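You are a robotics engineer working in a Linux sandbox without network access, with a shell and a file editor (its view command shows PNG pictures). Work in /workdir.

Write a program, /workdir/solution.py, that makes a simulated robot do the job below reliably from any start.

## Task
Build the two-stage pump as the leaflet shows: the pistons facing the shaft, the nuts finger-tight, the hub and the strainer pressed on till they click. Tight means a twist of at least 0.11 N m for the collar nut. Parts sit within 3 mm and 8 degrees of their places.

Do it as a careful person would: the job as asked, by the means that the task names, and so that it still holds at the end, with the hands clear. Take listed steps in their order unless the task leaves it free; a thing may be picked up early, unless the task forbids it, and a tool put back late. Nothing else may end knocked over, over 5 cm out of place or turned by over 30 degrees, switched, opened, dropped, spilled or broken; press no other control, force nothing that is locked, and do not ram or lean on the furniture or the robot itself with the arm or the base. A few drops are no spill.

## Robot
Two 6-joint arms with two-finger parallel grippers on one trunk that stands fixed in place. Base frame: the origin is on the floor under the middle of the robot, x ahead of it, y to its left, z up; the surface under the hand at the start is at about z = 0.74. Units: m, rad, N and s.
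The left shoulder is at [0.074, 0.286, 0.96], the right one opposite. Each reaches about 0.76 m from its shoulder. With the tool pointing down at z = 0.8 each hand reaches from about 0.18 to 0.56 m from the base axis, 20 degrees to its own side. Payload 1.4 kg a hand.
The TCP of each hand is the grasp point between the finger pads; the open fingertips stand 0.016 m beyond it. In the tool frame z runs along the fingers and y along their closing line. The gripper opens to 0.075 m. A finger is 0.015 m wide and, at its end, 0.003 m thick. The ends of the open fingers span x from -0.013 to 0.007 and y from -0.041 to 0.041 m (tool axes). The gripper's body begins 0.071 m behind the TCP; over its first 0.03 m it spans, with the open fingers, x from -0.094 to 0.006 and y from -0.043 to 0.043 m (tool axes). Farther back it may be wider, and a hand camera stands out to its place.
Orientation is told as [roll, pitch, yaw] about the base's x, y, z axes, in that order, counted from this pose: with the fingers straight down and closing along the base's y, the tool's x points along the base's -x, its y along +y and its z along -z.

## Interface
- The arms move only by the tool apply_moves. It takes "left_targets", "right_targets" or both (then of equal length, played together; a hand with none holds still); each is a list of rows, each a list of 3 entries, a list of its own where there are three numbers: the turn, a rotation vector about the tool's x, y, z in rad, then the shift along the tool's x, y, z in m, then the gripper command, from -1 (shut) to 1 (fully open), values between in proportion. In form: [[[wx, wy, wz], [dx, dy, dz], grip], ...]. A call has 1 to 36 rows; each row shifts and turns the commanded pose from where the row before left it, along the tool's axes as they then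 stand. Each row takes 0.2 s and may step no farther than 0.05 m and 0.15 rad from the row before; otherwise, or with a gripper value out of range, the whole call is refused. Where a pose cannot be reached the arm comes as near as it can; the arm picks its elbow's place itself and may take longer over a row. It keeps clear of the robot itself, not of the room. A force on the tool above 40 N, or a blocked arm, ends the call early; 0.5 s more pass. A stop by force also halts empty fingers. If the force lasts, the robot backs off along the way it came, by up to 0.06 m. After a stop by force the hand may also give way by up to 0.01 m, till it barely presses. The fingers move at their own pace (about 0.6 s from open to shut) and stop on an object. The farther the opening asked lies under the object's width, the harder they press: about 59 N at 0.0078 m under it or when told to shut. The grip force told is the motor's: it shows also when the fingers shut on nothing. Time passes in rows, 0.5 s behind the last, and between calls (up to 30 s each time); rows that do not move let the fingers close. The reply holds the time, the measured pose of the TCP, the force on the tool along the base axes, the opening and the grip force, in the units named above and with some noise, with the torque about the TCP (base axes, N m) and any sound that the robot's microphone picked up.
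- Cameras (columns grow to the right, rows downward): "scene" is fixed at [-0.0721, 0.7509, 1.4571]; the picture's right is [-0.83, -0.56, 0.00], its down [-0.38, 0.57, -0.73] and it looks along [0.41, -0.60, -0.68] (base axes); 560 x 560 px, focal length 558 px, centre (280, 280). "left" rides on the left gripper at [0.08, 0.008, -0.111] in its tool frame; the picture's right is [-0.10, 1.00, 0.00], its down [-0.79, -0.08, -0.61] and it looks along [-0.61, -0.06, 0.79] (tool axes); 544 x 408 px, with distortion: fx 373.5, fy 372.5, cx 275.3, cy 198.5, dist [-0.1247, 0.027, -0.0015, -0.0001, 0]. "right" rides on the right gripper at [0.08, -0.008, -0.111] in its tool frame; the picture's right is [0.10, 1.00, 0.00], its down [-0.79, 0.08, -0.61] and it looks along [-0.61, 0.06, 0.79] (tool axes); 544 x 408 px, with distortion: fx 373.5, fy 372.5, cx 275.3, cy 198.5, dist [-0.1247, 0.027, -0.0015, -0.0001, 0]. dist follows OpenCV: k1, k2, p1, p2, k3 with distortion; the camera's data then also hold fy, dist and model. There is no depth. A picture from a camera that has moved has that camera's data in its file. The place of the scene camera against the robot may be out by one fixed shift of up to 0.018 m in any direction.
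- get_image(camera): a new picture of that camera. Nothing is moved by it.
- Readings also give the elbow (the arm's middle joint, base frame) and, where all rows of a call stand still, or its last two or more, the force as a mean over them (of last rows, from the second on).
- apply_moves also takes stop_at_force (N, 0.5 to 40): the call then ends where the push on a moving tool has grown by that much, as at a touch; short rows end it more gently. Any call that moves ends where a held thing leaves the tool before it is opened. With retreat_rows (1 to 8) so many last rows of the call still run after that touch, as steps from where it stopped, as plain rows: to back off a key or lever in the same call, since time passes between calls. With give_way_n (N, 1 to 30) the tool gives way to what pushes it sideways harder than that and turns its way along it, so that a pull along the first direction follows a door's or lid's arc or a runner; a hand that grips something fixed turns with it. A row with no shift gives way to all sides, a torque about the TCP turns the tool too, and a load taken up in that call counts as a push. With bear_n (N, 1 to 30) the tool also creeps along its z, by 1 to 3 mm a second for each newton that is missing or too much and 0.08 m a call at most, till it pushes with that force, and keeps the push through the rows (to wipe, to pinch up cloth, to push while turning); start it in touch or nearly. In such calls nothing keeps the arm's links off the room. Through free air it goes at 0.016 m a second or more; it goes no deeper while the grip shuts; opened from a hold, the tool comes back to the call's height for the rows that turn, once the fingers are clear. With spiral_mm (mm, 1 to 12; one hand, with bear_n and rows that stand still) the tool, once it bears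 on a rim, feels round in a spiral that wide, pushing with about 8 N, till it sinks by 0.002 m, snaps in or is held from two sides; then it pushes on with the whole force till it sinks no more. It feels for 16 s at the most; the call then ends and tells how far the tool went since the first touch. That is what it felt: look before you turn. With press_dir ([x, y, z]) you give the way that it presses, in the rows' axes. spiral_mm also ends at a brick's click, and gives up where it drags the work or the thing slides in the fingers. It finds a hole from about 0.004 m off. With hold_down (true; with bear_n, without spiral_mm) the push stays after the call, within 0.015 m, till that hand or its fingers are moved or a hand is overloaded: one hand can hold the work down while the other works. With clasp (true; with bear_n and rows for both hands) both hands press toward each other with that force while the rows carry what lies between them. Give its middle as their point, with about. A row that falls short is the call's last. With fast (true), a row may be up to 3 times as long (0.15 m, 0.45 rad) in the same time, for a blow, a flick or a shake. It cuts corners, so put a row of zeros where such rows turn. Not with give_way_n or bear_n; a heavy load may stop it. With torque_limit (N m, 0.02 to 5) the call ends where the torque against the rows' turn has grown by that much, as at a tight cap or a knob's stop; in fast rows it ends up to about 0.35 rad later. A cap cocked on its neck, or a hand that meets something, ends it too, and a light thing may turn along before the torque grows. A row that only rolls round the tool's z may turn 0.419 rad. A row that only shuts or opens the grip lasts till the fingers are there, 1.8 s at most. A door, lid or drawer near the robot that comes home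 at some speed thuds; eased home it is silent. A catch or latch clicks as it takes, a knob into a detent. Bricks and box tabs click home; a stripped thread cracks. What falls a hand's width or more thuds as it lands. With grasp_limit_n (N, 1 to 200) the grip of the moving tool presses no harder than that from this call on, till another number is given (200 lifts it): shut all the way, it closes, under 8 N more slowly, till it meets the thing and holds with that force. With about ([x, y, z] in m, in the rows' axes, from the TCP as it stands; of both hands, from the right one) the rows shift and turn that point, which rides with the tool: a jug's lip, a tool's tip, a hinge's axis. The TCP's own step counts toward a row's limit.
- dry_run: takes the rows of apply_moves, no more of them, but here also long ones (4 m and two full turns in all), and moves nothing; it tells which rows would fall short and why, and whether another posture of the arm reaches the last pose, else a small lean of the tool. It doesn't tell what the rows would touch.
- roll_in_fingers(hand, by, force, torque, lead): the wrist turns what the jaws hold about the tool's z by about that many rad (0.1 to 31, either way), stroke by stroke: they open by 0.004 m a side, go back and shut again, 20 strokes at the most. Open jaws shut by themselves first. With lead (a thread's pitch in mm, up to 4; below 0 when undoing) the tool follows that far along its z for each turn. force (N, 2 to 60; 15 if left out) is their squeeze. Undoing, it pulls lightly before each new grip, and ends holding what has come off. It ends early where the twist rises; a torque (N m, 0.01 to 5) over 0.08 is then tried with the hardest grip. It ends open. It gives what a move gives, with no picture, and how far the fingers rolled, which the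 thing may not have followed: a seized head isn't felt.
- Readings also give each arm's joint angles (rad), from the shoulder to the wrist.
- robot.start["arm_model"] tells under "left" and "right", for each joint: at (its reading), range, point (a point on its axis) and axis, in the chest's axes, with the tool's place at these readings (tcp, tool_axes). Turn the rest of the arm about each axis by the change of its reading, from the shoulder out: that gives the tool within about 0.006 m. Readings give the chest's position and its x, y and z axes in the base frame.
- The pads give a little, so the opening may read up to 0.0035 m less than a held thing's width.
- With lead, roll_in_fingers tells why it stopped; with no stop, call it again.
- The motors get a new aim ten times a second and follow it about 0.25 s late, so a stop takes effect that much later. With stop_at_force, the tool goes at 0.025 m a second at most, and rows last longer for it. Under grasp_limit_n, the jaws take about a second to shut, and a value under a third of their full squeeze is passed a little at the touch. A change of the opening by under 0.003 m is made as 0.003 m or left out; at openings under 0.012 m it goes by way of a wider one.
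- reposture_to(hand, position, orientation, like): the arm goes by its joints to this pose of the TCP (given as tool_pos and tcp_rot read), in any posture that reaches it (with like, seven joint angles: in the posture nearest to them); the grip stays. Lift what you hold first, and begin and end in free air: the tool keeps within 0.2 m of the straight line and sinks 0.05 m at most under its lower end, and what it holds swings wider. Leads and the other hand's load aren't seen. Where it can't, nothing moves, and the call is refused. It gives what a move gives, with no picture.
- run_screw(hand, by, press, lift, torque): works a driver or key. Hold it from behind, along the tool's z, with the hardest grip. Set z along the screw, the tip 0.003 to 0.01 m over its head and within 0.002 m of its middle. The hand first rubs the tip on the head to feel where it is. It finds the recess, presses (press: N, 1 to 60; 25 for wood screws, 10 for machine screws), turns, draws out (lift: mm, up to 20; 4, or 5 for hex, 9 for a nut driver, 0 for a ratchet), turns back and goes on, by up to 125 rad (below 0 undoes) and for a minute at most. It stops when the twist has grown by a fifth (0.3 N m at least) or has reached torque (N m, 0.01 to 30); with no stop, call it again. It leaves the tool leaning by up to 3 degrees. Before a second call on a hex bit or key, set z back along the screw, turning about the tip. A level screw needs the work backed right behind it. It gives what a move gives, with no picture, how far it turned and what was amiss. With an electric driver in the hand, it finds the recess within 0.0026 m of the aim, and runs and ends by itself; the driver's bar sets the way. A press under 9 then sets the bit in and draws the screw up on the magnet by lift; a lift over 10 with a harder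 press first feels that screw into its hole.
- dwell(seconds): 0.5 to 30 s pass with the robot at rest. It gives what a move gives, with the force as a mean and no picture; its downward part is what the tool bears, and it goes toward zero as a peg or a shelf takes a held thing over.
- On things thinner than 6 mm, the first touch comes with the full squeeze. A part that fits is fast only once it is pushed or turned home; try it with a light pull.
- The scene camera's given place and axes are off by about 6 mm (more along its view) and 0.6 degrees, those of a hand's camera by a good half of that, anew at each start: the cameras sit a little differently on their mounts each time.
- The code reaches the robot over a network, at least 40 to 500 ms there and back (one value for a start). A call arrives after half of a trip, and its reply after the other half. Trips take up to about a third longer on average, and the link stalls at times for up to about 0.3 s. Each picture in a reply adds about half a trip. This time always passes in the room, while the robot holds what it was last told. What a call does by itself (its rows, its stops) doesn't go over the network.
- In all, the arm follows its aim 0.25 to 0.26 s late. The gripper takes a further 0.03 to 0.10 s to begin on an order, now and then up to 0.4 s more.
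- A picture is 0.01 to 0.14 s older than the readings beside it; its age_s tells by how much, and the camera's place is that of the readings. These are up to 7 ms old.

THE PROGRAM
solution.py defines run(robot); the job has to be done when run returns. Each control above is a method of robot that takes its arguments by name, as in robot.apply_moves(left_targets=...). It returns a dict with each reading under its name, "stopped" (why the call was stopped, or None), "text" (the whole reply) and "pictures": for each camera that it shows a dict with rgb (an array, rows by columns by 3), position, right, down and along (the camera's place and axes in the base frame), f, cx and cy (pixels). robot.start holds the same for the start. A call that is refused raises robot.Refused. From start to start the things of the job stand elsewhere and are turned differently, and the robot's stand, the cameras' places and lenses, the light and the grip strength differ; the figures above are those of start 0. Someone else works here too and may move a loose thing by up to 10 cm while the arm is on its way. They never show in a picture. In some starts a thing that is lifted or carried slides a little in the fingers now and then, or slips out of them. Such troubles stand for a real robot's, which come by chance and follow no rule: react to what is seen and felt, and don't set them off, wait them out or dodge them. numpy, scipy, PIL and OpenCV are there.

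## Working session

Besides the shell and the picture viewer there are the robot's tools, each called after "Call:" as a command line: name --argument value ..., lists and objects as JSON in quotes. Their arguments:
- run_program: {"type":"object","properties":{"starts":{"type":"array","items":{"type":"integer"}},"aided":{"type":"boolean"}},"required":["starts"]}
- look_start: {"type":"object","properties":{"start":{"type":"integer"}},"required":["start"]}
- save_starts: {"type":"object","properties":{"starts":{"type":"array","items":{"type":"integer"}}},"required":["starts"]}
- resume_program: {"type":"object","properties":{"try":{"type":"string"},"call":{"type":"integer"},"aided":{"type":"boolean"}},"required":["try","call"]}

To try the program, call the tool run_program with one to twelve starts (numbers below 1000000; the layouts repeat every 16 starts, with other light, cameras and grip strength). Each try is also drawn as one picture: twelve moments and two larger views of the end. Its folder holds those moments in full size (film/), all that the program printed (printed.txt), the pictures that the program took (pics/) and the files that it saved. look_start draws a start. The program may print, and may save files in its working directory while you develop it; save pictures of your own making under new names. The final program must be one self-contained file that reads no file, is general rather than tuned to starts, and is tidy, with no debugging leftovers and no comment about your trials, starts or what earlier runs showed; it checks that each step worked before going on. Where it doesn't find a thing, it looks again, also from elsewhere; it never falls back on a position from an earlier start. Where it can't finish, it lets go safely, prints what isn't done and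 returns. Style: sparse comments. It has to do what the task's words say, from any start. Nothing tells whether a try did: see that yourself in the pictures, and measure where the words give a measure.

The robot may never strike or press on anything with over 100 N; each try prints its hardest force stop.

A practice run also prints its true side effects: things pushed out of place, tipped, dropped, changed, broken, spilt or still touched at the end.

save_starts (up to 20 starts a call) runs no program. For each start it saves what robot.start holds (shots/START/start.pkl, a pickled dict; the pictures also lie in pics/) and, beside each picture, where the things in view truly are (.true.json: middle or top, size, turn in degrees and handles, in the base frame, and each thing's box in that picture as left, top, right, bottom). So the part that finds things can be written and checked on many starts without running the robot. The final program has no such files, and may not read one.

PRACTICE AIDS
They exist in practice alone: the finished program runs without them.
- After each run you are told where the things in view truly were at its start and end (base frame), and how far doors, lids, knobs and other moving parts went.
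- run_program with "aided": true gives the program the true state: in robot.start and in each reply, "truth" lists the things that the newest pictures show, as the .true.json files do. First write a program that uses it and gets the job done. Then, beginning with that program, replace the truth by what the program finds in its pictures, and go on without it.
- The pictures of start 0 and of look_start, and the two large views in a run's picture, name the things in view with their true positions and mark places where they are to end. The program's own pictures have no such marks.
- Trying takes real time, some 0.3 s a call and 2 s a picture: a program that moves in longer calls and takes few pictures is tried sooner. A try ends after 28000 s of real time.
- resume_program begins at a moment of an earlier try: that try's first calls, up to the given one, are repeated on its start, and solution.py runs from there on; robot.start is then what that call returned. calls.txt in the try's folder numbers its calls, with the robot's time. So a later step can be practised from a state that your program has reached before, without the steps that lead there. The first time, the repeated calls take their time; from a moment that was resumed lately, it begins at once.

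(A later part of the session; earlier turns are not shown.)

View /workdir/tmp/m0.png

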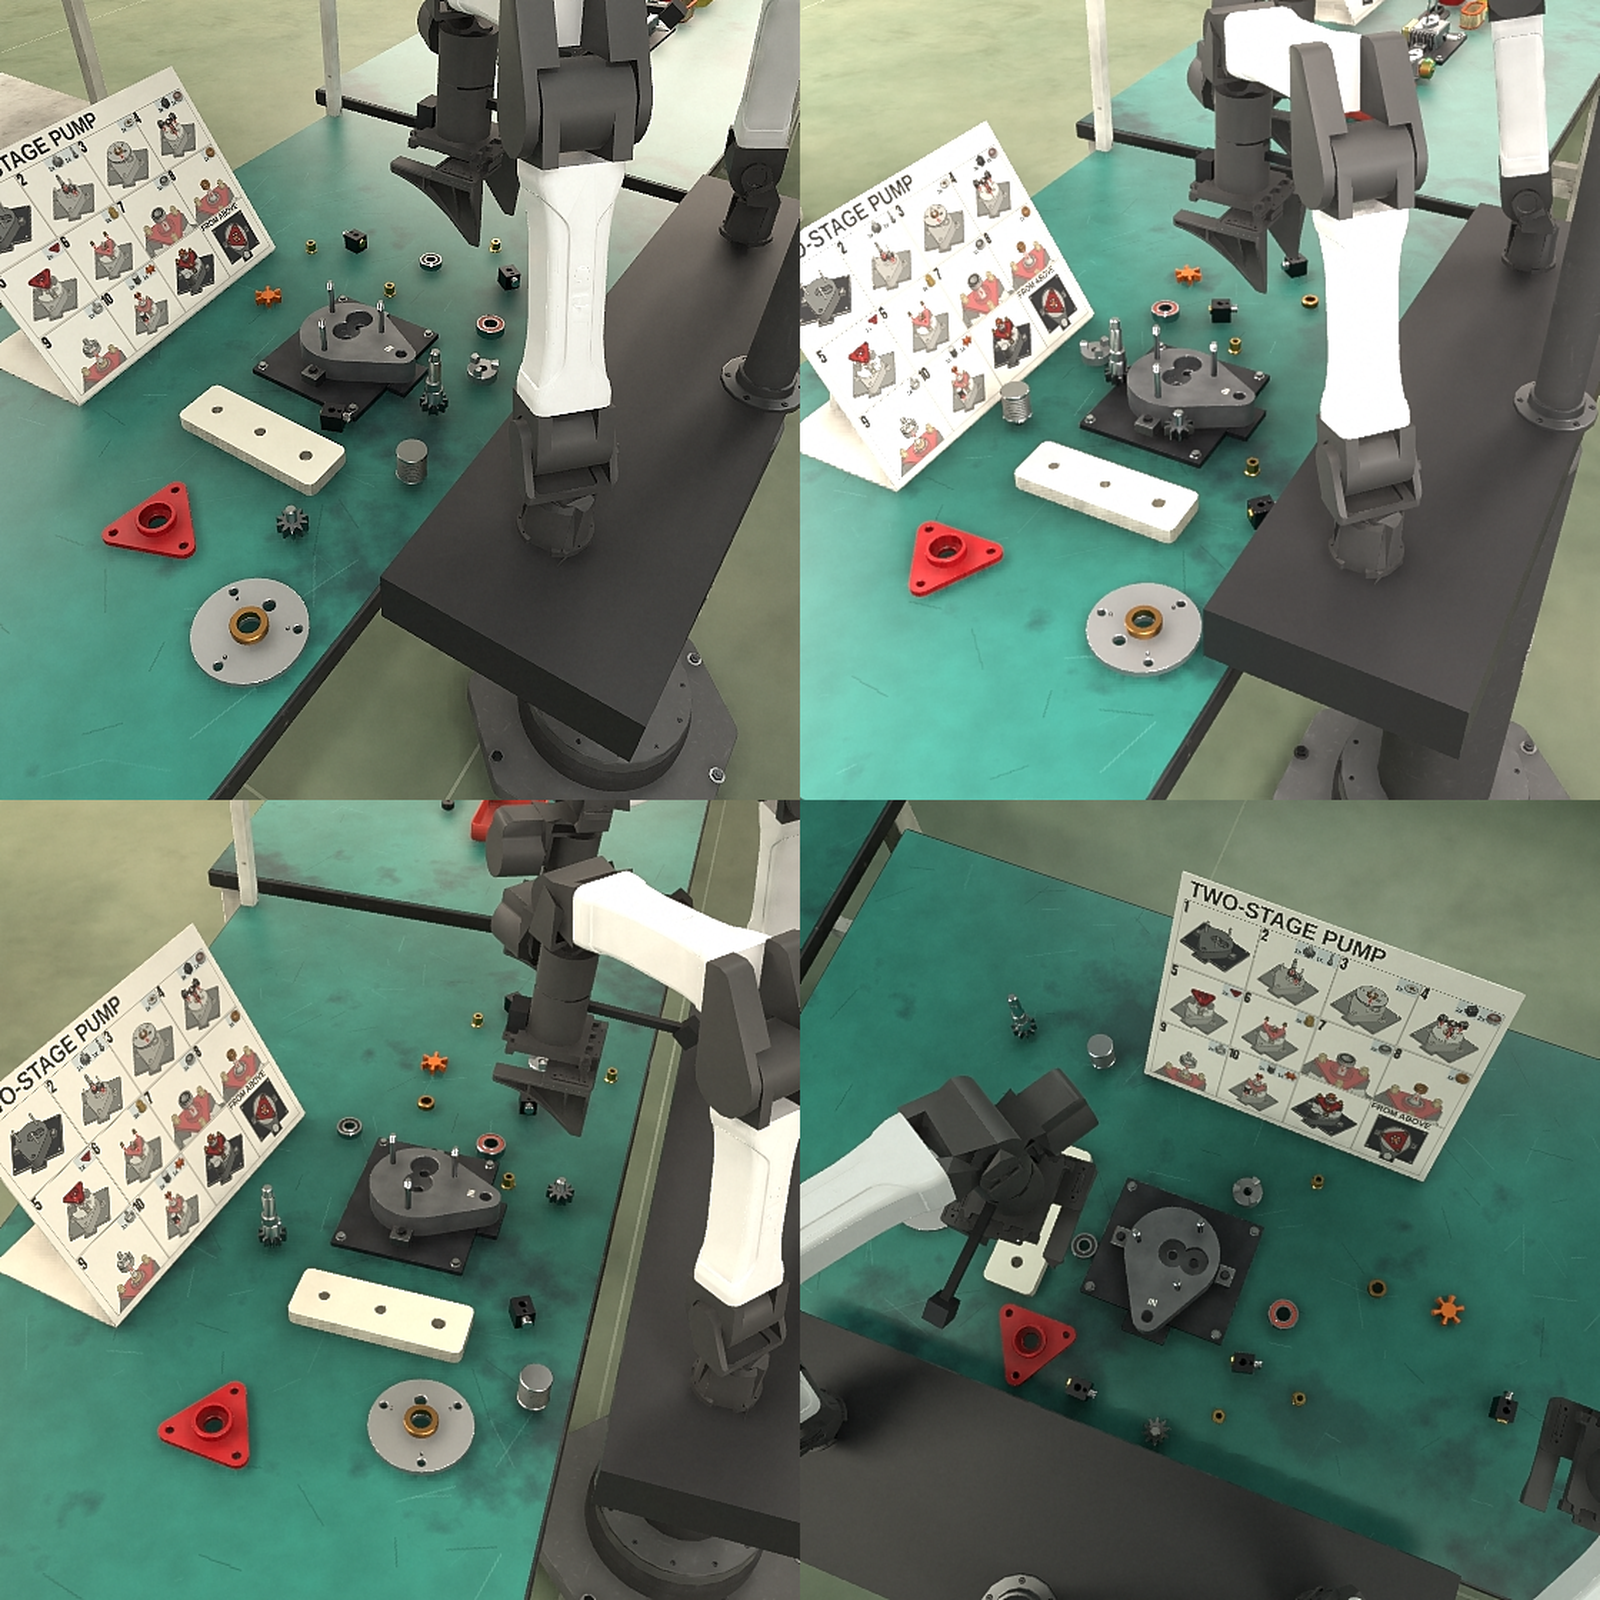

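View /workdir/tmp/m1.png

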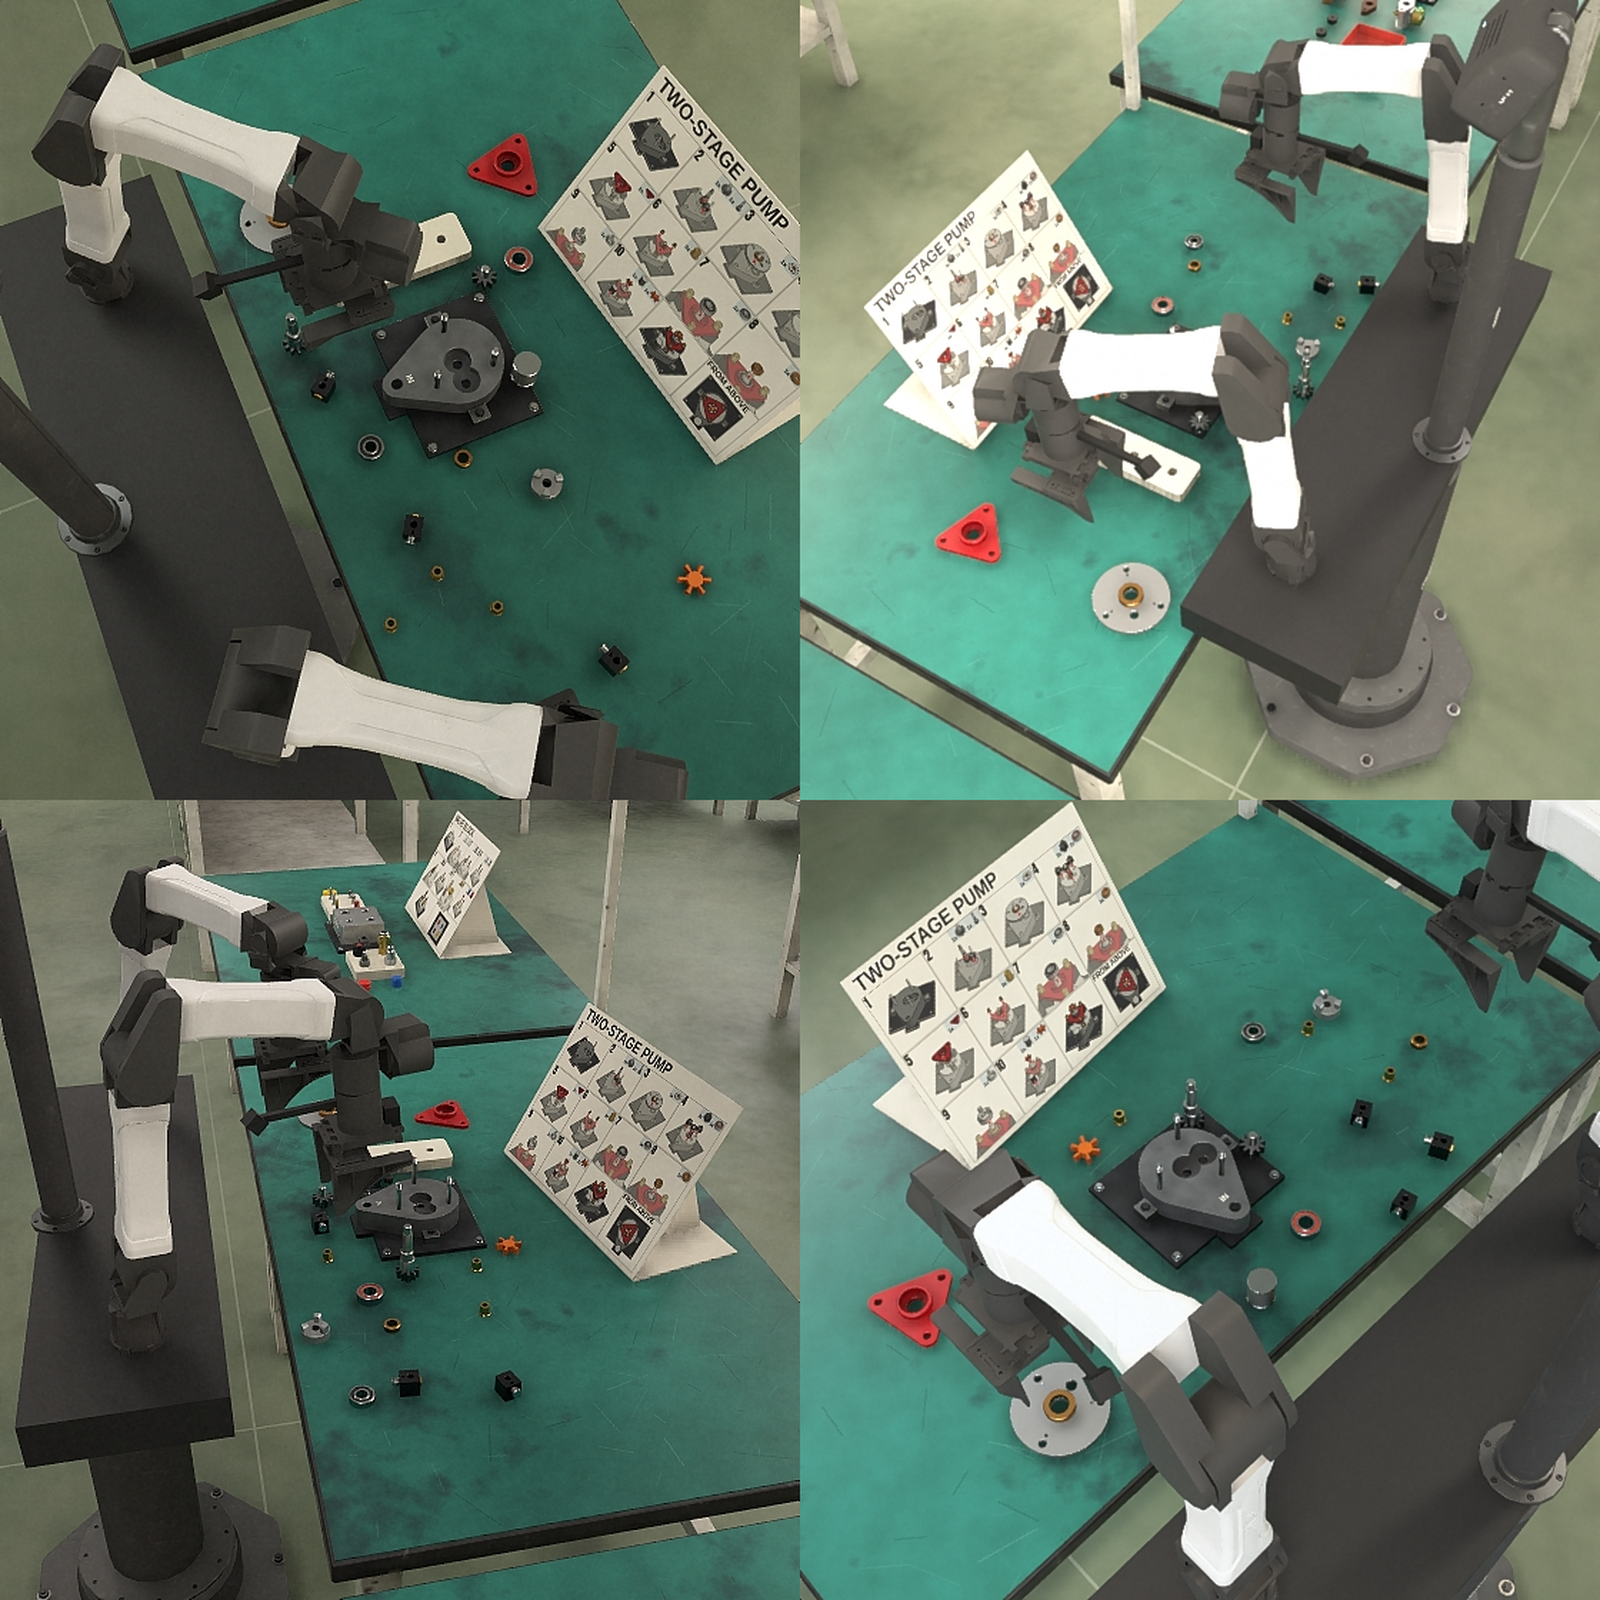

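View /workdir/tmp/m2.png

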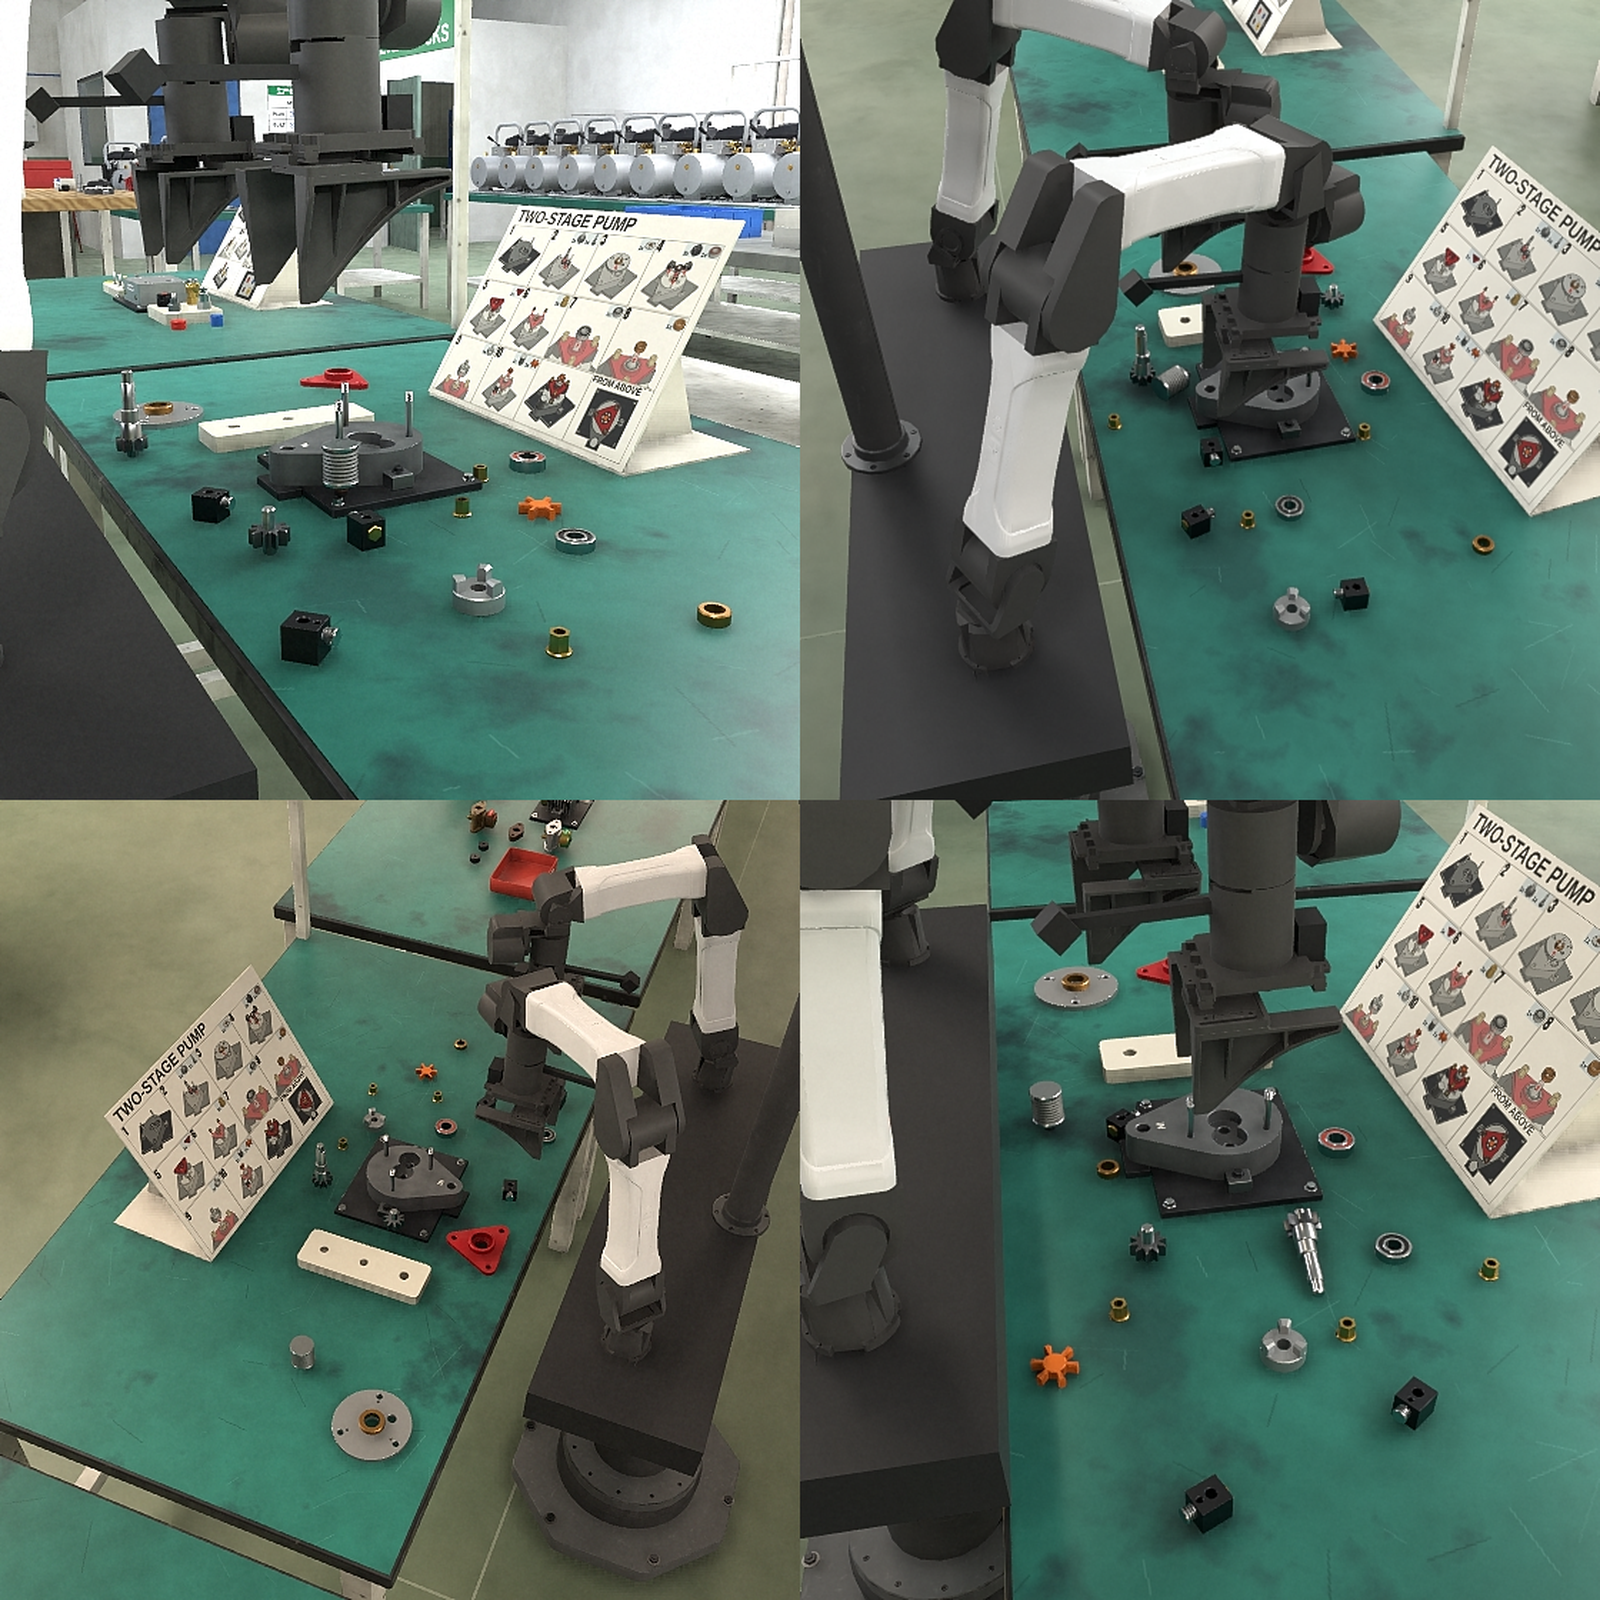

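View /workdir/tmp/m3.png

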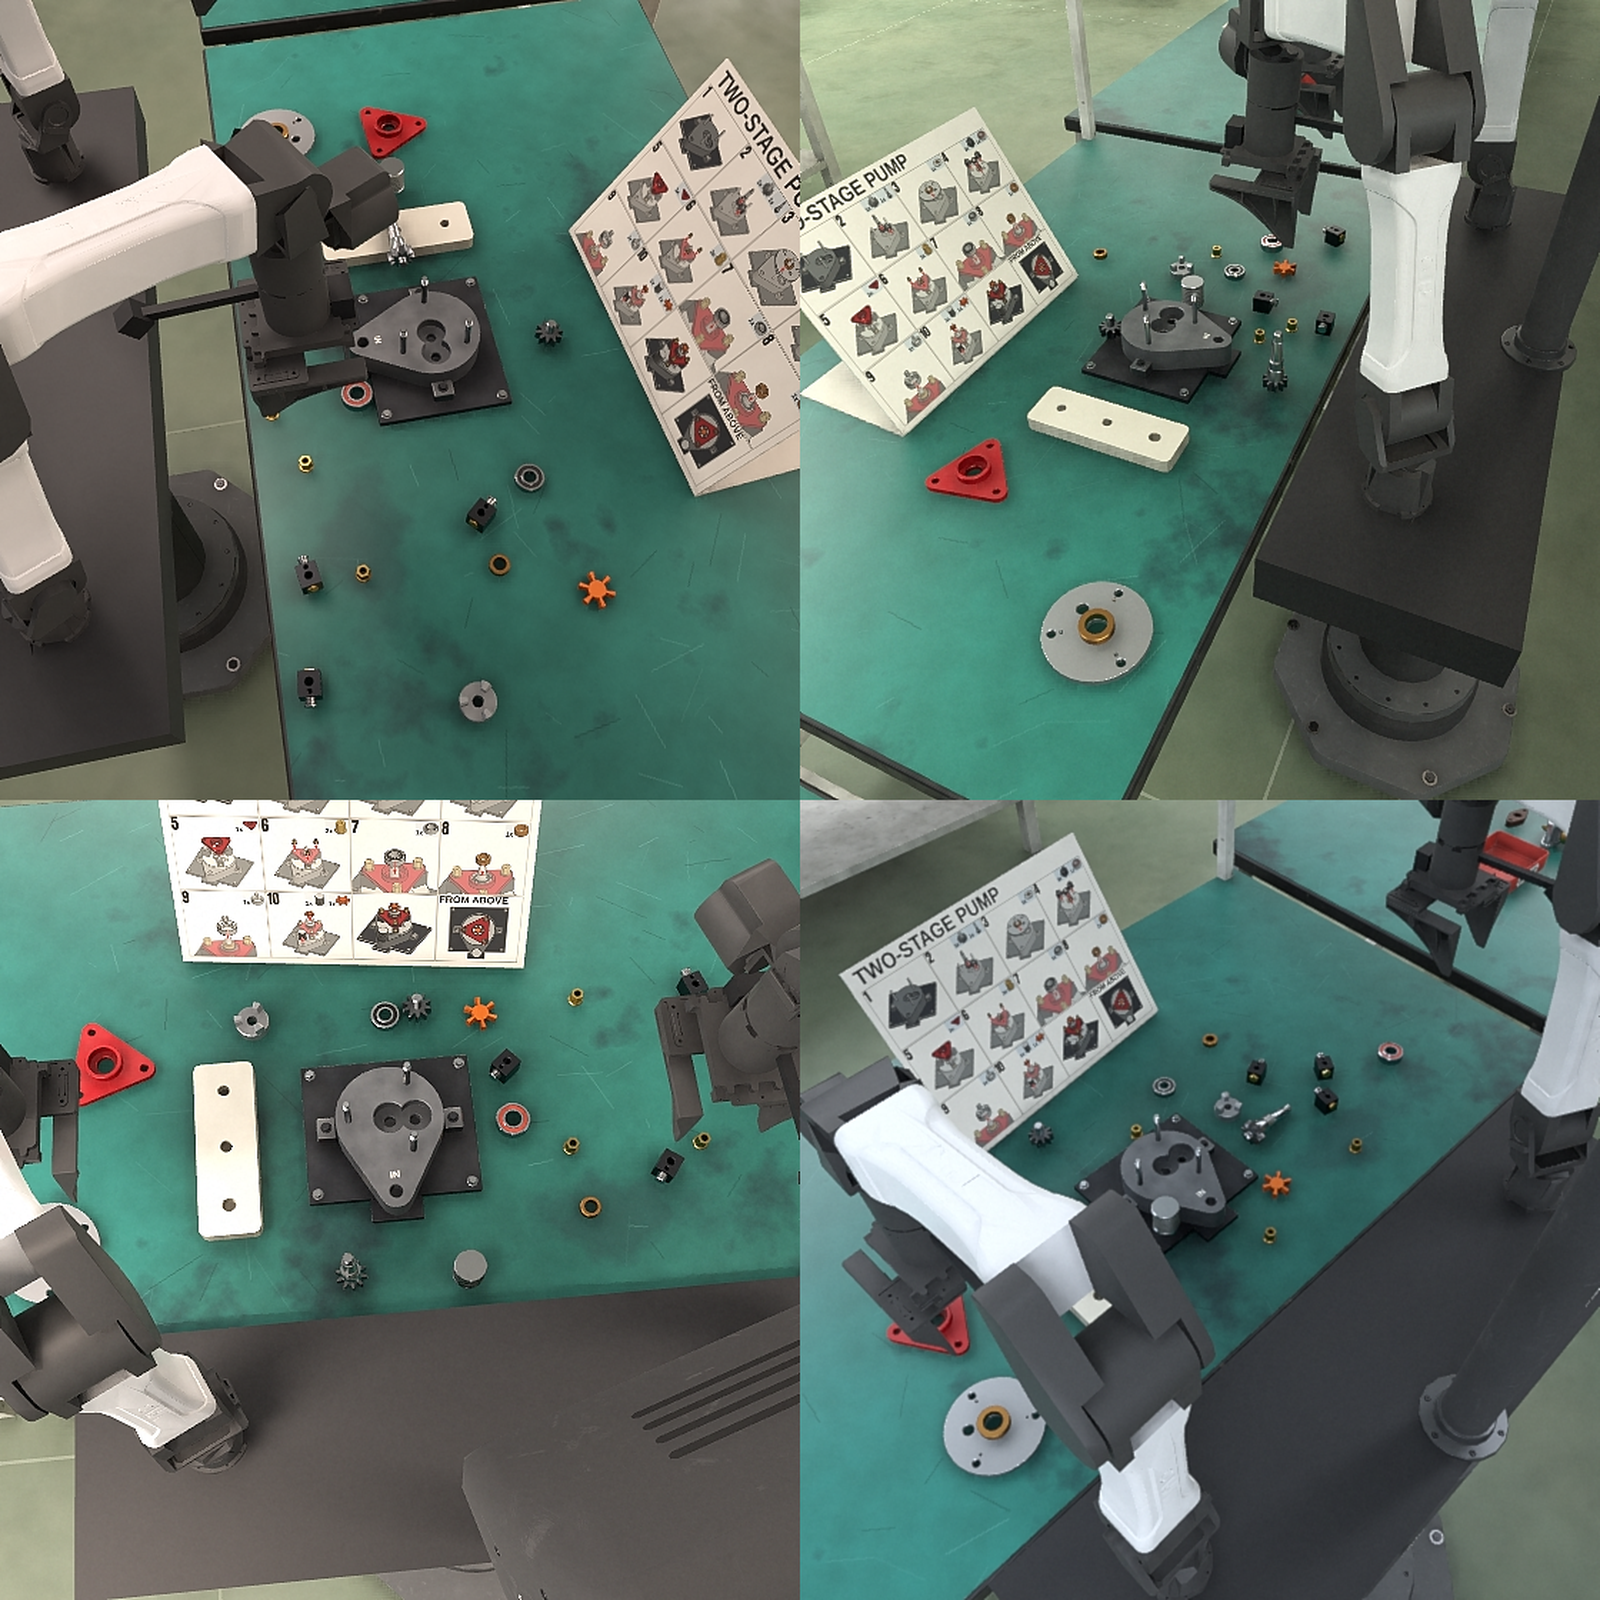

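```bash
cd /workdir; cat > tmp/tr.py <<'E'
import json,glob
import numpy as np
import matplotlib
E
python3 tmp/tr.py; python3 - <<'E'
import json
for s in range(16):
    T={}
    L=[]
    for c in ['scene','left','right']:
        for t in json.load(open(f'/workdir/shots/{s}/pics/000_{c}.true.json'))['things']:
            k=(t['name'],tuple(t['centre']))
            if k not in T: T[k]=t
    print(s,len(T),'; '.join(f"{''.join(w[:2] for w in k[0].split())} {k[1][0]:.2f},{k[1][1]:.2f}"+(f" z{t['foot_top_z'][0]}" if t['foot_top_z'][0]>0.741 else '')+(f" T{t['tilt']}" if t['tilt'] else '') for k,t in T.items()))
E
```

```text
0 16 drsh 0.29,0.13; idge 0.32,0.37; popl 0.28,0.49; ecbe 0.31,-0.05; piel 0.38,0.21; piel 0.34,-0.17; piel 0.60,-0.12; beca 0.46,0.44; shbe 0.47,-0.15; brsp 0.41,-0.38; drsp 0.62,0.06; conu 0.48,-0.05; conu 0.41,-0.24; conu 0.65,-0.08; cohu 0.28,0.04; sust 0.25,0.24
1 16 drsh 0.48,0.06 z0.75; idge 0.36,0.12 z0.75; popl 0.25,0.39; ecbe 0.51,-0.12; piel 0.21,0.19; piel 0.44,-0.15; piel 0.40,-0.31; beca 0.48,0.40; shbe 0.24,-0.22; brsp 0.34,-0.24; drsp 0.53,-0.23; conu 0.47,-0.30; conu 0.26,0.12; conu 0.39,-0.09; cohu 0.55,0.01; sust 0.56,0.17
2 16 drsh 0.60,0.17; idge 0.28,-0.01; popl 0.35,0.37; ecbe 0.38,-0.08; piel 0.28,0.19; piel 0.42,-0.39; piel 0.35,-0.17; beca 0.57,0.42; shbe 0.58,-0.06; brsp 0.49,-0.14; drsp 0.51,-0.23; conu 0.47,-0.34; conu 0.25,-0.28; conu 0.35,-0.02; cohu 0.35,-0.27; sust 0.24,0.30
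3 16 drsh 0.64,0.32; idge 0.19,-0.06; popl 0.37,0.34; ecbe 0.38,-0.16; piel 0.37,-0.46; piel 0.30,-0.14; piel 0.20,0.04; beca 0.22,0.13; shbe 0.37,0.12; brsp 0.46,-0.27; drsp 0.47,-0.36; conu 0.29,-0.22; conu 0.57,-0.15; conu 0.23,-0.13; cohu 0.52,-0.06; sust 0.64,0.20
4 16 drsh 0.26,0.17; idge 0.54,0.16 T2; popl 0.31,0.37; ecbe 0.60,0.17; piel 0.28,0.10; piel 0.47,-0.38; piel 0.31,-0.13; beca 0.64,0.32; shbe 0.30,-0.01; brsp 0.41,-0.07; drsp 0.61,-0.33; conu 0.24,-0.23; conu 0.37,-0.26; conu 0.32,-0.20; cohu 0.49,-0.14; sust 0.53,0.00 z0.75
5 15 drsh 0.21,-0.06; idge 0.33,0.09 z0.75; popl 0.26,0.41; ecbe 0.52,-0.12; piel 0.29,-0.31; piel 0.21,-0.35; beca 0.54,0.42; shbe 0.56,-0.30; brsp 0.52,-0.24; drsp 0.52,0.09; conu 0.31,-0.21; conu 0.22,-0.24; cohu 0.25,-0.16; sust 0.46,0.27; gebo 0.39,0.19
6 16 drsh 0.45,-0.10; idge 0.35,0.12; popl 0.41,0.44; ecbe 0.38,-0.14; piel 0.52,-0.38; piel 0.39,-0.34; piel 0.34,0.06; beca 0.63,0.38; shbe 0.33,-0.35; brsp 0.40,-0.21; drsp 0.62,-0.06; conu 0.34,-0.03; conu 0.54,-0.21; conu 0.55,-0.10; cohu 0.29,-0.20; sust 0.45,0.17 T90
7 16 drsh 0.56,-0.12 z0.75; idge 0.47,-0.14 z0.75; popl 0.38,0.28; ecbe 0.34,-0.11; piel 0.41,-0.29; piel 0.30,-0.33; piel 0.27,-0.22; beca 0.59,0.32; shbe 0.62,-0.30; brsp 0.44,-0.46; drsp 0.64,0.01; conu 0.57,-0.36; conu 0.43,-0.38; conu 0.64,-0.06; cohu 0.58,-0.41; sust 0.31,0.01
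8 16 drsh 0.30,0.34; idge 0.34,0.01; popl 0.37,0.50; ecbe 0.67,0.09; piel 0.32,0.11; piel 0.42,-0.01; piel 0.29,-0.17; beca 0.67,0.55; shbe 0.57,-0.11; brsp 0.57,-0.27; drsp 0.59,-0.03; conu 0.45,-0.25; conu 0.53,0.00; conu 0.60,0.08; cohu 0.44,-0.17; sust 0.44,0.08 z0.75
9 16 drsh 0.29,0.18; idge 0.60,0.30; popl 0.40,0.43; ecbe 0.60,0.10; piel 0.30,-0.10; piel 0.34,0.01; piel 0.44,-0.24; beca 0.60,0.44; shbe 0.41,-0.10; brsp 0.62,-0.21; drsp 0.58,0.18; conu 0.36,-0.10; conu 0.23,0.10; conu 0.55,0.01; cohu 0.37,-0.25; sust 0.33,0.16 T90
10 16 drsh 0.63,0.10; idge 0.48,0.14 z0.75; popl 0.36,0.50; ecbe 0.48,-0.11; piel 0.43,-0.19; piel 0.32,-0.00; piel 0.32,-0.26; beca 0.34,0.12; shbe 0.31,-0.17; brsp 0.54,-0.34; drsp 0.57,-0.24; conu 0.65,-0.16; conu 0.64,-0.00; conu 0.53,-0.18; cohu 0.61,-0.08; sust 0.50,0.44
11 16 drsh 0.45,-0.18 T98; idge 0.29,-0.15; popl 0.27,0.40; ecbe 0.52,-0.01; piel 0.30,0.05; piel 0.30,-0.43; piel 0.48,-0.37; beca 0.42,0.43; shbe 0.53,-0.19; brsp 0.27,-0.01; drsp 0.20,-0.27; conu 0.26,-0.22; conu 0.46,-0.28; conu 0.61,-0.23; cohu 0.39,-0.29; sust 0.21,0.08
12 16 drsh 0.49,0.17 z0.747 T90; idge 0.65,-0.01; popl 0.35,0.41; ecbe 0.39,-0.05; piel 0.29,-0.40; piel 0.30,-0.27; piel 0.51,-0.24; beca 0.53,0.40; shbe 0.58,-0.20; brsp 0.52,-0.30; drsp 0.62,-0.35; conu 0.28,-0.06; conu 0.36,-0.28; conu 0.32,-0.14; cohu 0.46,-0.44; sust 0.50,0.28
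13 16 drsh 0.27,0.07; idge 0.53,0.07 z0.75; popl 0.31,0.51; ecbe 0.40,-0.28; piel 0.35,-0.10; piel 0.24,-0.08; piel 0.31,-0.34; beca 0.57,0.38; shbe 0.43,-0.17; brsp 0.67,-0.14; drsp 0.35,-0.22; conu 0.33,-0.02; conu 0.29,-0.07; conu 0.48,-0.22; cohu 0.51,-0.14; sust 0.45,-0.06
14 16 drsh 0.23,0.16; idge 0.55,0.05; popl 0.29,0.50; ecbe 0.40,-0.04; piel 0.46,-0.04; piel 0.32,-0.21; piel 0.55,-0.28; beca 0.50,0.44; shbe 0.55,0.09; brsp 0.28,-0.12; drsp 0.54,-0.02; conu 0.35,-0.26; conu 0.36,-0.11; conu 0.55,-0.14; cohu 0.55,0.25; sust 0.22,0.03
15 16 drsh 0.42,-0.23 T98; idge 0.63,0.03; popl 0.33,0.33; ecbe 0.39,-0.48; piel 0.39,-0.32; piel 0.51,-0.29; piel 0.44,-0.38; beca 0.50,0.30; shbe 0.59,-0.17; brsp 0.61,-0.30; drsp 0.34,-0.16; conu 0.28,-0.09; conu 0.30,-0.29; conu 0.55,-0.08; cohu 0.48,-0.21; sust 0.39,0.01 z0.75Traceback (most recent call last):
  File "/workdir/tmp/tr.py", line 3, in <module>
    import matplotlib
ModuleNotFoundError: No module named 'matplotlib'
```

```bash
cd /workdir; cat > solution.py <<'E'
import numpy as np, pickle, time, os, sys
from scipy.spatial.transform import Rotation as Rot
R0=np.diag([-1.,1,-1])
def rpy(r): return Rot.from_euler('xyz',r).as_matrix()@R0
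def run(robot):
    print(os.getcwd(), os.listdir('.'), sys.version, [m for m in dir(robot) if not m.startswith('_')])
    last=[robot.start]
    log=[]
    def pose(h):
        r=last[0]; return np.array(r[h+'_tool_pos']), rpy(r[h+'_tcp_rot'])
    def go(h,p,e,g=1,**kw):
        p0,Ra=pose(h); Rb=rpy(e); p=np.array(p)
        rv=Rot.from_matrix(Ra.T@Rb).as_rotvec()
        n=int(max(1,np.ceil(np.linalg.norm(p-p0)/0.03),np.ceil(np.linalg.norm(rv)/0.12)))
        rows=[];R=Ra
        for i in range(n):
            rows.append([list(rv/n),list(R.T@(p-p0)/n),g]); R=R@Rot.from_rotvec(rv/n).as_matrix()
        t=time.time()
        r=robot.apply_moves(**{h+'_targets':rows},**kw); last[0]=r
        print('go',h,p,e,'->',r[h+'_tool_pos'],r[h+'_tcp_rot'],r['time_s'],r['stopped'],list(r['pictures']),time.time()-t)
        log.append(r)
        return r
    def pic(c):
        t=time.time()
        r=robot.get_image(camera=c); log.append(r); print('pic',list(r.keys()),time.time()-t); return r
    r=go('left',[0.45,0.15,1.0],[0,-0.3,0]); print(r['text']); print(r.keys())
    r=pic('left'); print(r['text'])
    for y in (0.18,0.08,-0.02):
        go('left',[0.58,y,1.0],[0,-0.35,0]); pic('left')
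    for y in (-0.02,0.08,0.18):
        go('left',[0.58,y,0.9],[0,-0.35,0]); pic('left')
    r=robot.dry_run(left_targets=[[[0,0,0],[-0.3,0,0],1]]); print(r)
    r=robot.dwell(seconds=0.5); print(r['text'])
    pickle.dump(log,open('log.pkl','wb'))
E
```

```text
(no output)
```

Call:
run_program --starts '[14]' --aided true

```text
start 14: the program ran to its end; ended at 15 s after 16 calls; force stops 0; side effects: none; picture: runs/003_start14/film.png
truly, at the start (base frame, m): drive shaft middle [0.227, 0.158, 0.79], turned 148.0 degrees; idler gear middle [0.548, 0.054, 0.761], turned 108.0 degrees; port plate middle [0.286, 0.496, 0.749], turned 122.0 degrees; eccentric bearing middle [0.397, -0.045, 0.747], turned 6.0 degrees; piston element middle [0.461, -0.041, 0.753], turned -49.0 degrees; piston element middle [0.32, -0.213, 0.753], turned -37.0 degrees; piston element middle [0.549, -0.282, 0.753], turned -162.0 degrees; bearing carrier middle [0.502, 0.439, 0.749], turned -40.0 degrees; shaft bearing middle [0.545, 0.093, 0.745], turned 174.0 degrees; bronze spacer middle [0.284, -0.121, 0.745], turned -106.0 degrees; drive spider middle [0.538, -0.023, 0.745], turned -85.0 degrees; collar nut middle [0.352, -0.262, 0.748], turned -139.0 degrees; collar nut middle [0.359, -0.11, 0.748], turned -127.0 degrees; collar nut middle [0.55, -0.142, 0.748], turned 19.0 degrees; coupling hub middle [0.55, 0.253, 0.752], turned -149.0 degrees; suction strainer middle [0.218, 0.028, 0.766], turned -68.0 degrees
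truly, at the end (base frame, m): drive shaft middle [0.227, 0.158, 0.79], turned 148.0 degrees; idler gear middle [0.548, 0.054, 0.761], turned 108.0 degrees; port plate middle [0.286, 0.496, 0.749], turned 122.0 degrees; eccentric bearing middle [0.397, -0.045, 0.747], turned 6.0 degrees; piston element middle [0.461, -0.041, 0.753], turned -49.0 degrees; piston element middle [0.32, -0.213, 0.753], turned -37.0 degrees; piston element middle [0.549, -0.282, 0.753], turned -162.0 degrees; bearing carrier middle [0.502, 0.439, 0.749], turned -40.0 degrees; shaft bearing middle [0.545, 0.093, 0.745], turned 174.0 degrees; bronze spacer middle [0.284, -0.121, 0.745], turned -106.0 degrees; drive spider middle [0.538, -0.023, 0.745], turned -85.0 degrees; collar nut middle [0.352, -0.262, 0.748], turned -139.0 degrees; collar nut middle [0.359, -0.11, 0.748], turned -127.0 degrees; collar nut middle [0.55, -0.142, 0.748], turned 19.0 degrees; coupling hub middle [0.55, 0.253, 0.752], turned -149.0 degrees; suction strainer middle [0.218, 0.028, 0.766], turned -68.0 degrees
61, -0.041, 0.753], 'size': [0.039, 0.024, 0.026], 'yaw': -49.0, 'tilt': 0, 'foot_top_z': [0.74, 0.766]}, {'name': 'piston element', 'centre': [0.32, -0.213, 0.753], 'size': [0.039, 0.024, 0.026], 'yaw': -37.0, 'tilt': 0, 'foot_top_z': [0.74, 0.766]}, {'name': 'piston element', 'centre': [0.549, -0.282, 0.753], 'size': [0.039, 0.024, 0.026], 'yaw': -162.0, 'tilt': 0, 'foot_top_z': [0.74, 0.766]}, {'name': 'bearing carrier', 'centre': [0.502, 0.439, 0.749], 'size': [0.096, 0.106, 0.019], 'yaw': -40.0, 'tilt': 0, 'foot_top_z': [0.74, 0.759]}, {'name': 'shaft bearing', 'centre': [0.545, 0.093, 0.745], 'size': [0.035, 0.035, 0.011], 'yaw': 174.0, 'tilt': 0, 'foot_top_z': [0.74, 0.751]}, {'name': 'bronze spacer',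 'centre': [0.284, -0.121, 0.745], 'size': [0.024, 0.024, 0.01], 'yaw': -106.0, 'tilt': 0, 'foot_top_z': [0.74, 0.75]}, {'name': 'drive spider', 'centre': [0.538, -0.023, 0.745], 'size': [0.037, 0.04, 0.011], 'yaw': -85.0, 'tilt': 0, 'foot_top_z': [0.74, 0.751]}, {'name': 'collar nut', 'centre': [0.352, -0.262, 0.748], 'size': [0.018, 0.018, 0.016], 'yaw': -139.0, 'tilt': 0, 'foot_top_z': [0.74, 0.756]}, {'name': 'collar nut', 'centre': [0.359, -0.11, 0.748], 'size': [0.018, 0.018, 0.016], 'yaw': -127.0, 'tilt': 0, 'foot_top_z': [0.74, 0.756]}, {'name': 'collar nut', 'centre': [0.55, -0.142, 0.748], 'size': [0.018, 0.018, 0.016], 'yaw': 19.0, 'tilt': 0, 'foot_top_z': [0.74, 0.756]}, {'name': 'coupling hub', 'centre': [0.55, 0.253, 0.752], 'size': [0.04, 0.04, 0.025], 'yaw': -149.0, 'tilt': 0, 'foot_top_z': [0.74, 0.765]}, {'name': 'suction strainer', 'centre': [0.218, 0.028, 0.766], 'size': [0.036, 0.036, 0.052], 'yaw': -68.0, 'tilt': 0, 'foot_top_z': [0.74, 0.792]}], 'pictures': {}}
time_s: 14.4
left_tool_pos: [0.5674, 0.1881, 0.8909]
left_tcp_rot: [0.028, -0.293, 0.0]
left_wrist_force: [5.6, -0.7, 0.3]
left_mean force: [5.09, -1.42, 0.66]
left_wrist_torque: [-0.01, 0.04, 0.02]
left_opening: 0.075
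left_grip_force: 0.1
left_joint angles: [0.229, 1.018, 0.0, 0.654, 1.189, 1.663, 0.22]
left_elbow: [0.2979, 0.245, 1.0989]
right_tool_pos: [0.2733, -0.1916, 1.0299]
right_tcp_rot: [0.004, 0.002, 0.004]
right_wrist_force: [0.4, 0.3, 0.1]
right_mean force: [-0.22, 0.04, -0.04]
right_wrist_torque: [0.0, -0.01, -0.02]
right_opening: 0.075
right_grip_force: 0.1
right_joint angles: [0.398, 0.044, 0.0, 1.583, 1.515, 1.567, 0.394]
right_elbow: [0.0889, -0.288, 1.2241]
chest position: [-0.0, 0.0, 0.9602]
chest axes: [[1.0, 0.0, 0.0], [0.0, 1.0, 0.0], [0.0, 0.0, 1.0]]
```

```bash
cd /workdir; ls -R runs/003_start14 | head -60; cut -c1-400 runs/003_start14/printed.txt | head -90; cat runs/003_start14/calls.txt | cut -c1-200
```

```text
runs/003_start14:
calls.txt
film
film.png
log.pkl
pics
printed.txt
solution.py

runs/003_start14/film:
00_0s.png
01_0s.png
02_5s.png
03_5s.png
04_5s.png
05_5s.png
06_11s.png
07_11s.png
08_11s.png
09_11s.png
10_15s.png
11_15s.png

runs/003_start14/pics:
000_left.json
000_left.png
000_right.json
000_right.png
000_scene.json
000_scene.png
002_left.json
002_left.png
005_left.json
005_left.png
007_left.json
007_left.png
009_left.json
009_left.png
011_left.json
011_left.png
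014_left.json
014_left.png
016_left.json
016_left.png
/workdir/runs/003_start14 ['.link', 'solution.py', 'printed.txt', 'pics'] 3.13.15 (main, Aug  5 2026, 12:25:43) [GCC 15.3.0] ['Refused', 'start']
go left [0.45 0.15 1.  ] [0, -0.3, 0] -> [0.4496, 0.149, 0.9999] [-0.002, -0.304, -0.009] 3.1 None [] 1.1822693347930908
time_s: 3.1
left_tool_pos: [0.4496, 0.149, 0.9999]
left_tcp_rot: [-0.002, -0.304, -0.009]
left_wrist_force: [-1.5, 0.9, -1.0]
left_wrist_torque: [-0.03, -0.01, -0.03]
left_opening: 0.075
left_grip_force: 0.1
left_joint angles: [0.375, 0.48, 0.0, 1.136, 1.239, 1.677, 0.351]
left_elbow: [0.192, 0.2481, 1.1941]
right_tool_pos: [0.2733, -0.1916, 1.0299]
right_tcp_rot: [0.004, 0.002, 0.004]
right_wrist_force: [-0.3, 0.3, -0.4]
right_wrist_torque: [0.0, 0.0, 0.02]
right_opening: 0.075
right_grip_force: 0.0
right_joint angles: [0.396, 0.044, 0.0, 1.583, 1.515, 1.567, 0.394]
right_elbow: [0.0889, -0.288, 1.2241]
left joints allow a turn about the tool's z of: [2.443, -1.745]
chest position: [-0.0, 0.0, 0.9602]
chest axes: [[1.0, 0.0, 0.0], [0.0, 1.0, 0.0], [0.0, 0.0, 1.0]]
dict_keys(['stopped', 'text', 'time_s', 'left_tool_pos', 'left_tcp_rot', 'left_wrist_force', 'left_wrist_torque', 'left_opening', 'left_grip_force', 'left_joint angles', 'left_elbow', 'right_tool_pos', 'right_tcp_rot', 'right_wrist_force', 'right_wrist_torque', 'right_opening', 'right_grip_force', 'right_joint angles', 'right_elbow', "left joints allow a turn about the tool's z of", 'chest positio
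pic ['stopped', 'text', 'taken', 'truth', 'pictures'] 1.0633697509765625
taken
go left [0.58 0.18 1.  ] [0, -0.35, 0] -> [0.5526, 0.1643, 1.0063] [-0.031, -0.431, 0.021] 5.0 None [] 0.7267200946807861
pic ['stopped', 'text', 'taken', 'truth', 'pictures'] 0.8251862525939941
go left [0.58 0.08 1.  ] [0, -0.35, 0] -> [0.5537, 0.161, 1.0032] [-0.03, -0.431, 0.017] 6.5 None [] 0.4493839740753174
pic ['stopped', 'text', 'taken', 'truth', 'pictures'] 0.7779300212860107
go left [ 0.58 -0.02  1.  ] [0, -0.35, 0] -> [0.5488, 0.153, 0.9971] [-0.026, -0.409, 0.01] 7.8 None [] 0.43946170806884766
pic ['stopped', 'text', 'taken', 'truth', 'pictures'] 0.6209967136383057
go left [ 0.58 -0.02  0.9 ] [0, -0.35, 0] -> [0.5453, 0.138, 0.9892] [-0.026, -0.396, 0.009] 9.2 None [] 0.4528031349182129
pic ['stopped', 'text', 'taken', 'truth', 'pictures'] 0.6168639659881592
go left [0.58 0.08 0.9 ] [0, -0.35, 0] -> [0.5486, 0.122, 0.9572] [-0.013, -0.363, 0.005] 10.7 None [] 0.506439208984375
pic ['stopped', 'text', 'taken', 'truth', 'pictures'] 0.7242105007171631
go left [0.58 0.18 0.9 ] [0, -0.35, 0] -> [0.5684, 0.1877, 0.892] [0.026, -0.298, 0.0] 12.5 None [] 0.5687973499298096
pic ['stopped', 'text', 'taken', 'truth', 'pictures'] 0.5857656002044678
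{'stopped': None, 'text': "left hand would fall short: row 1 (row 1: the arm can't take that pose from this posture; short by 0.289 m and 0.0 rad; no clear posture reaches the last pose from here)", 'left hand would fall short': "row 1 (row 1: the arm can't take that pose from this posture; short by 0.289 m and 0.0 rad; no clear posture reaches the last pose from here)", 'truth': [{'name': 'drive 
time_s: 14.4
left_tool_pos: [0.5674, 0.1881, 0.8909]
left_tcp_rot: [0.028, -0.293, 0.0]
left_wrist_force: [5.6, -0.7, 0.3]
left_mean force: [5.09, -1.42, 0.66]
left_wrist_torque: [-0.01, 0.04, 0.02]
left_opening: 0.075
left_grip_force: 0.1
left_joint angles: [0.229, 1.018, 0.0, 0.654, 1.189, 1.663, 0.22]
left_elbow: [0.2979, 0.245, 1.0989]
right_tool_pos: [0.2733, -0.1916, 1.0299]
right_tcp_rot: [0.004, 0.002, 0.004]
right_wrist_force: [0.4, 0.3, 0.1]
right_mean force: [-0.22, 0.04, -0.04]
right_wrist_torque: [0.0, -0.01, -0.02]
right_opening: 0.075
right_grip_force: 0.1
right_joint angles: [0.398, 0.044, 0.0, 1.583, 1.515, 1.567, 0.394]
right_elbow: [0.0889, -0.288, 1.2241]
chest position: [-0.0, 0.0, 0.9602]
chest axes: [[1.0, 0.0, 0.0], [0.0, 1.0, 0.0], [0.0, 0.0, 1.0]]
1 3.1 s apply_moves
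2 3.4 s get_image
3 5.0 s apply_moves
4 5.3 s get_image
5 6.5 s apply_moves
6 6.7 s get_image
7 7.8 s apply_moves
8 8.1 s get_image
9 9.2 s apply_moves
10 9.4 s get_image
11 10.7 s apply_moves
12 11.0 s get_image
13 12.5 s apply_moves
14 12.8 s get_image
15 13.1 s dry_run
16 14.4 s dwell
```

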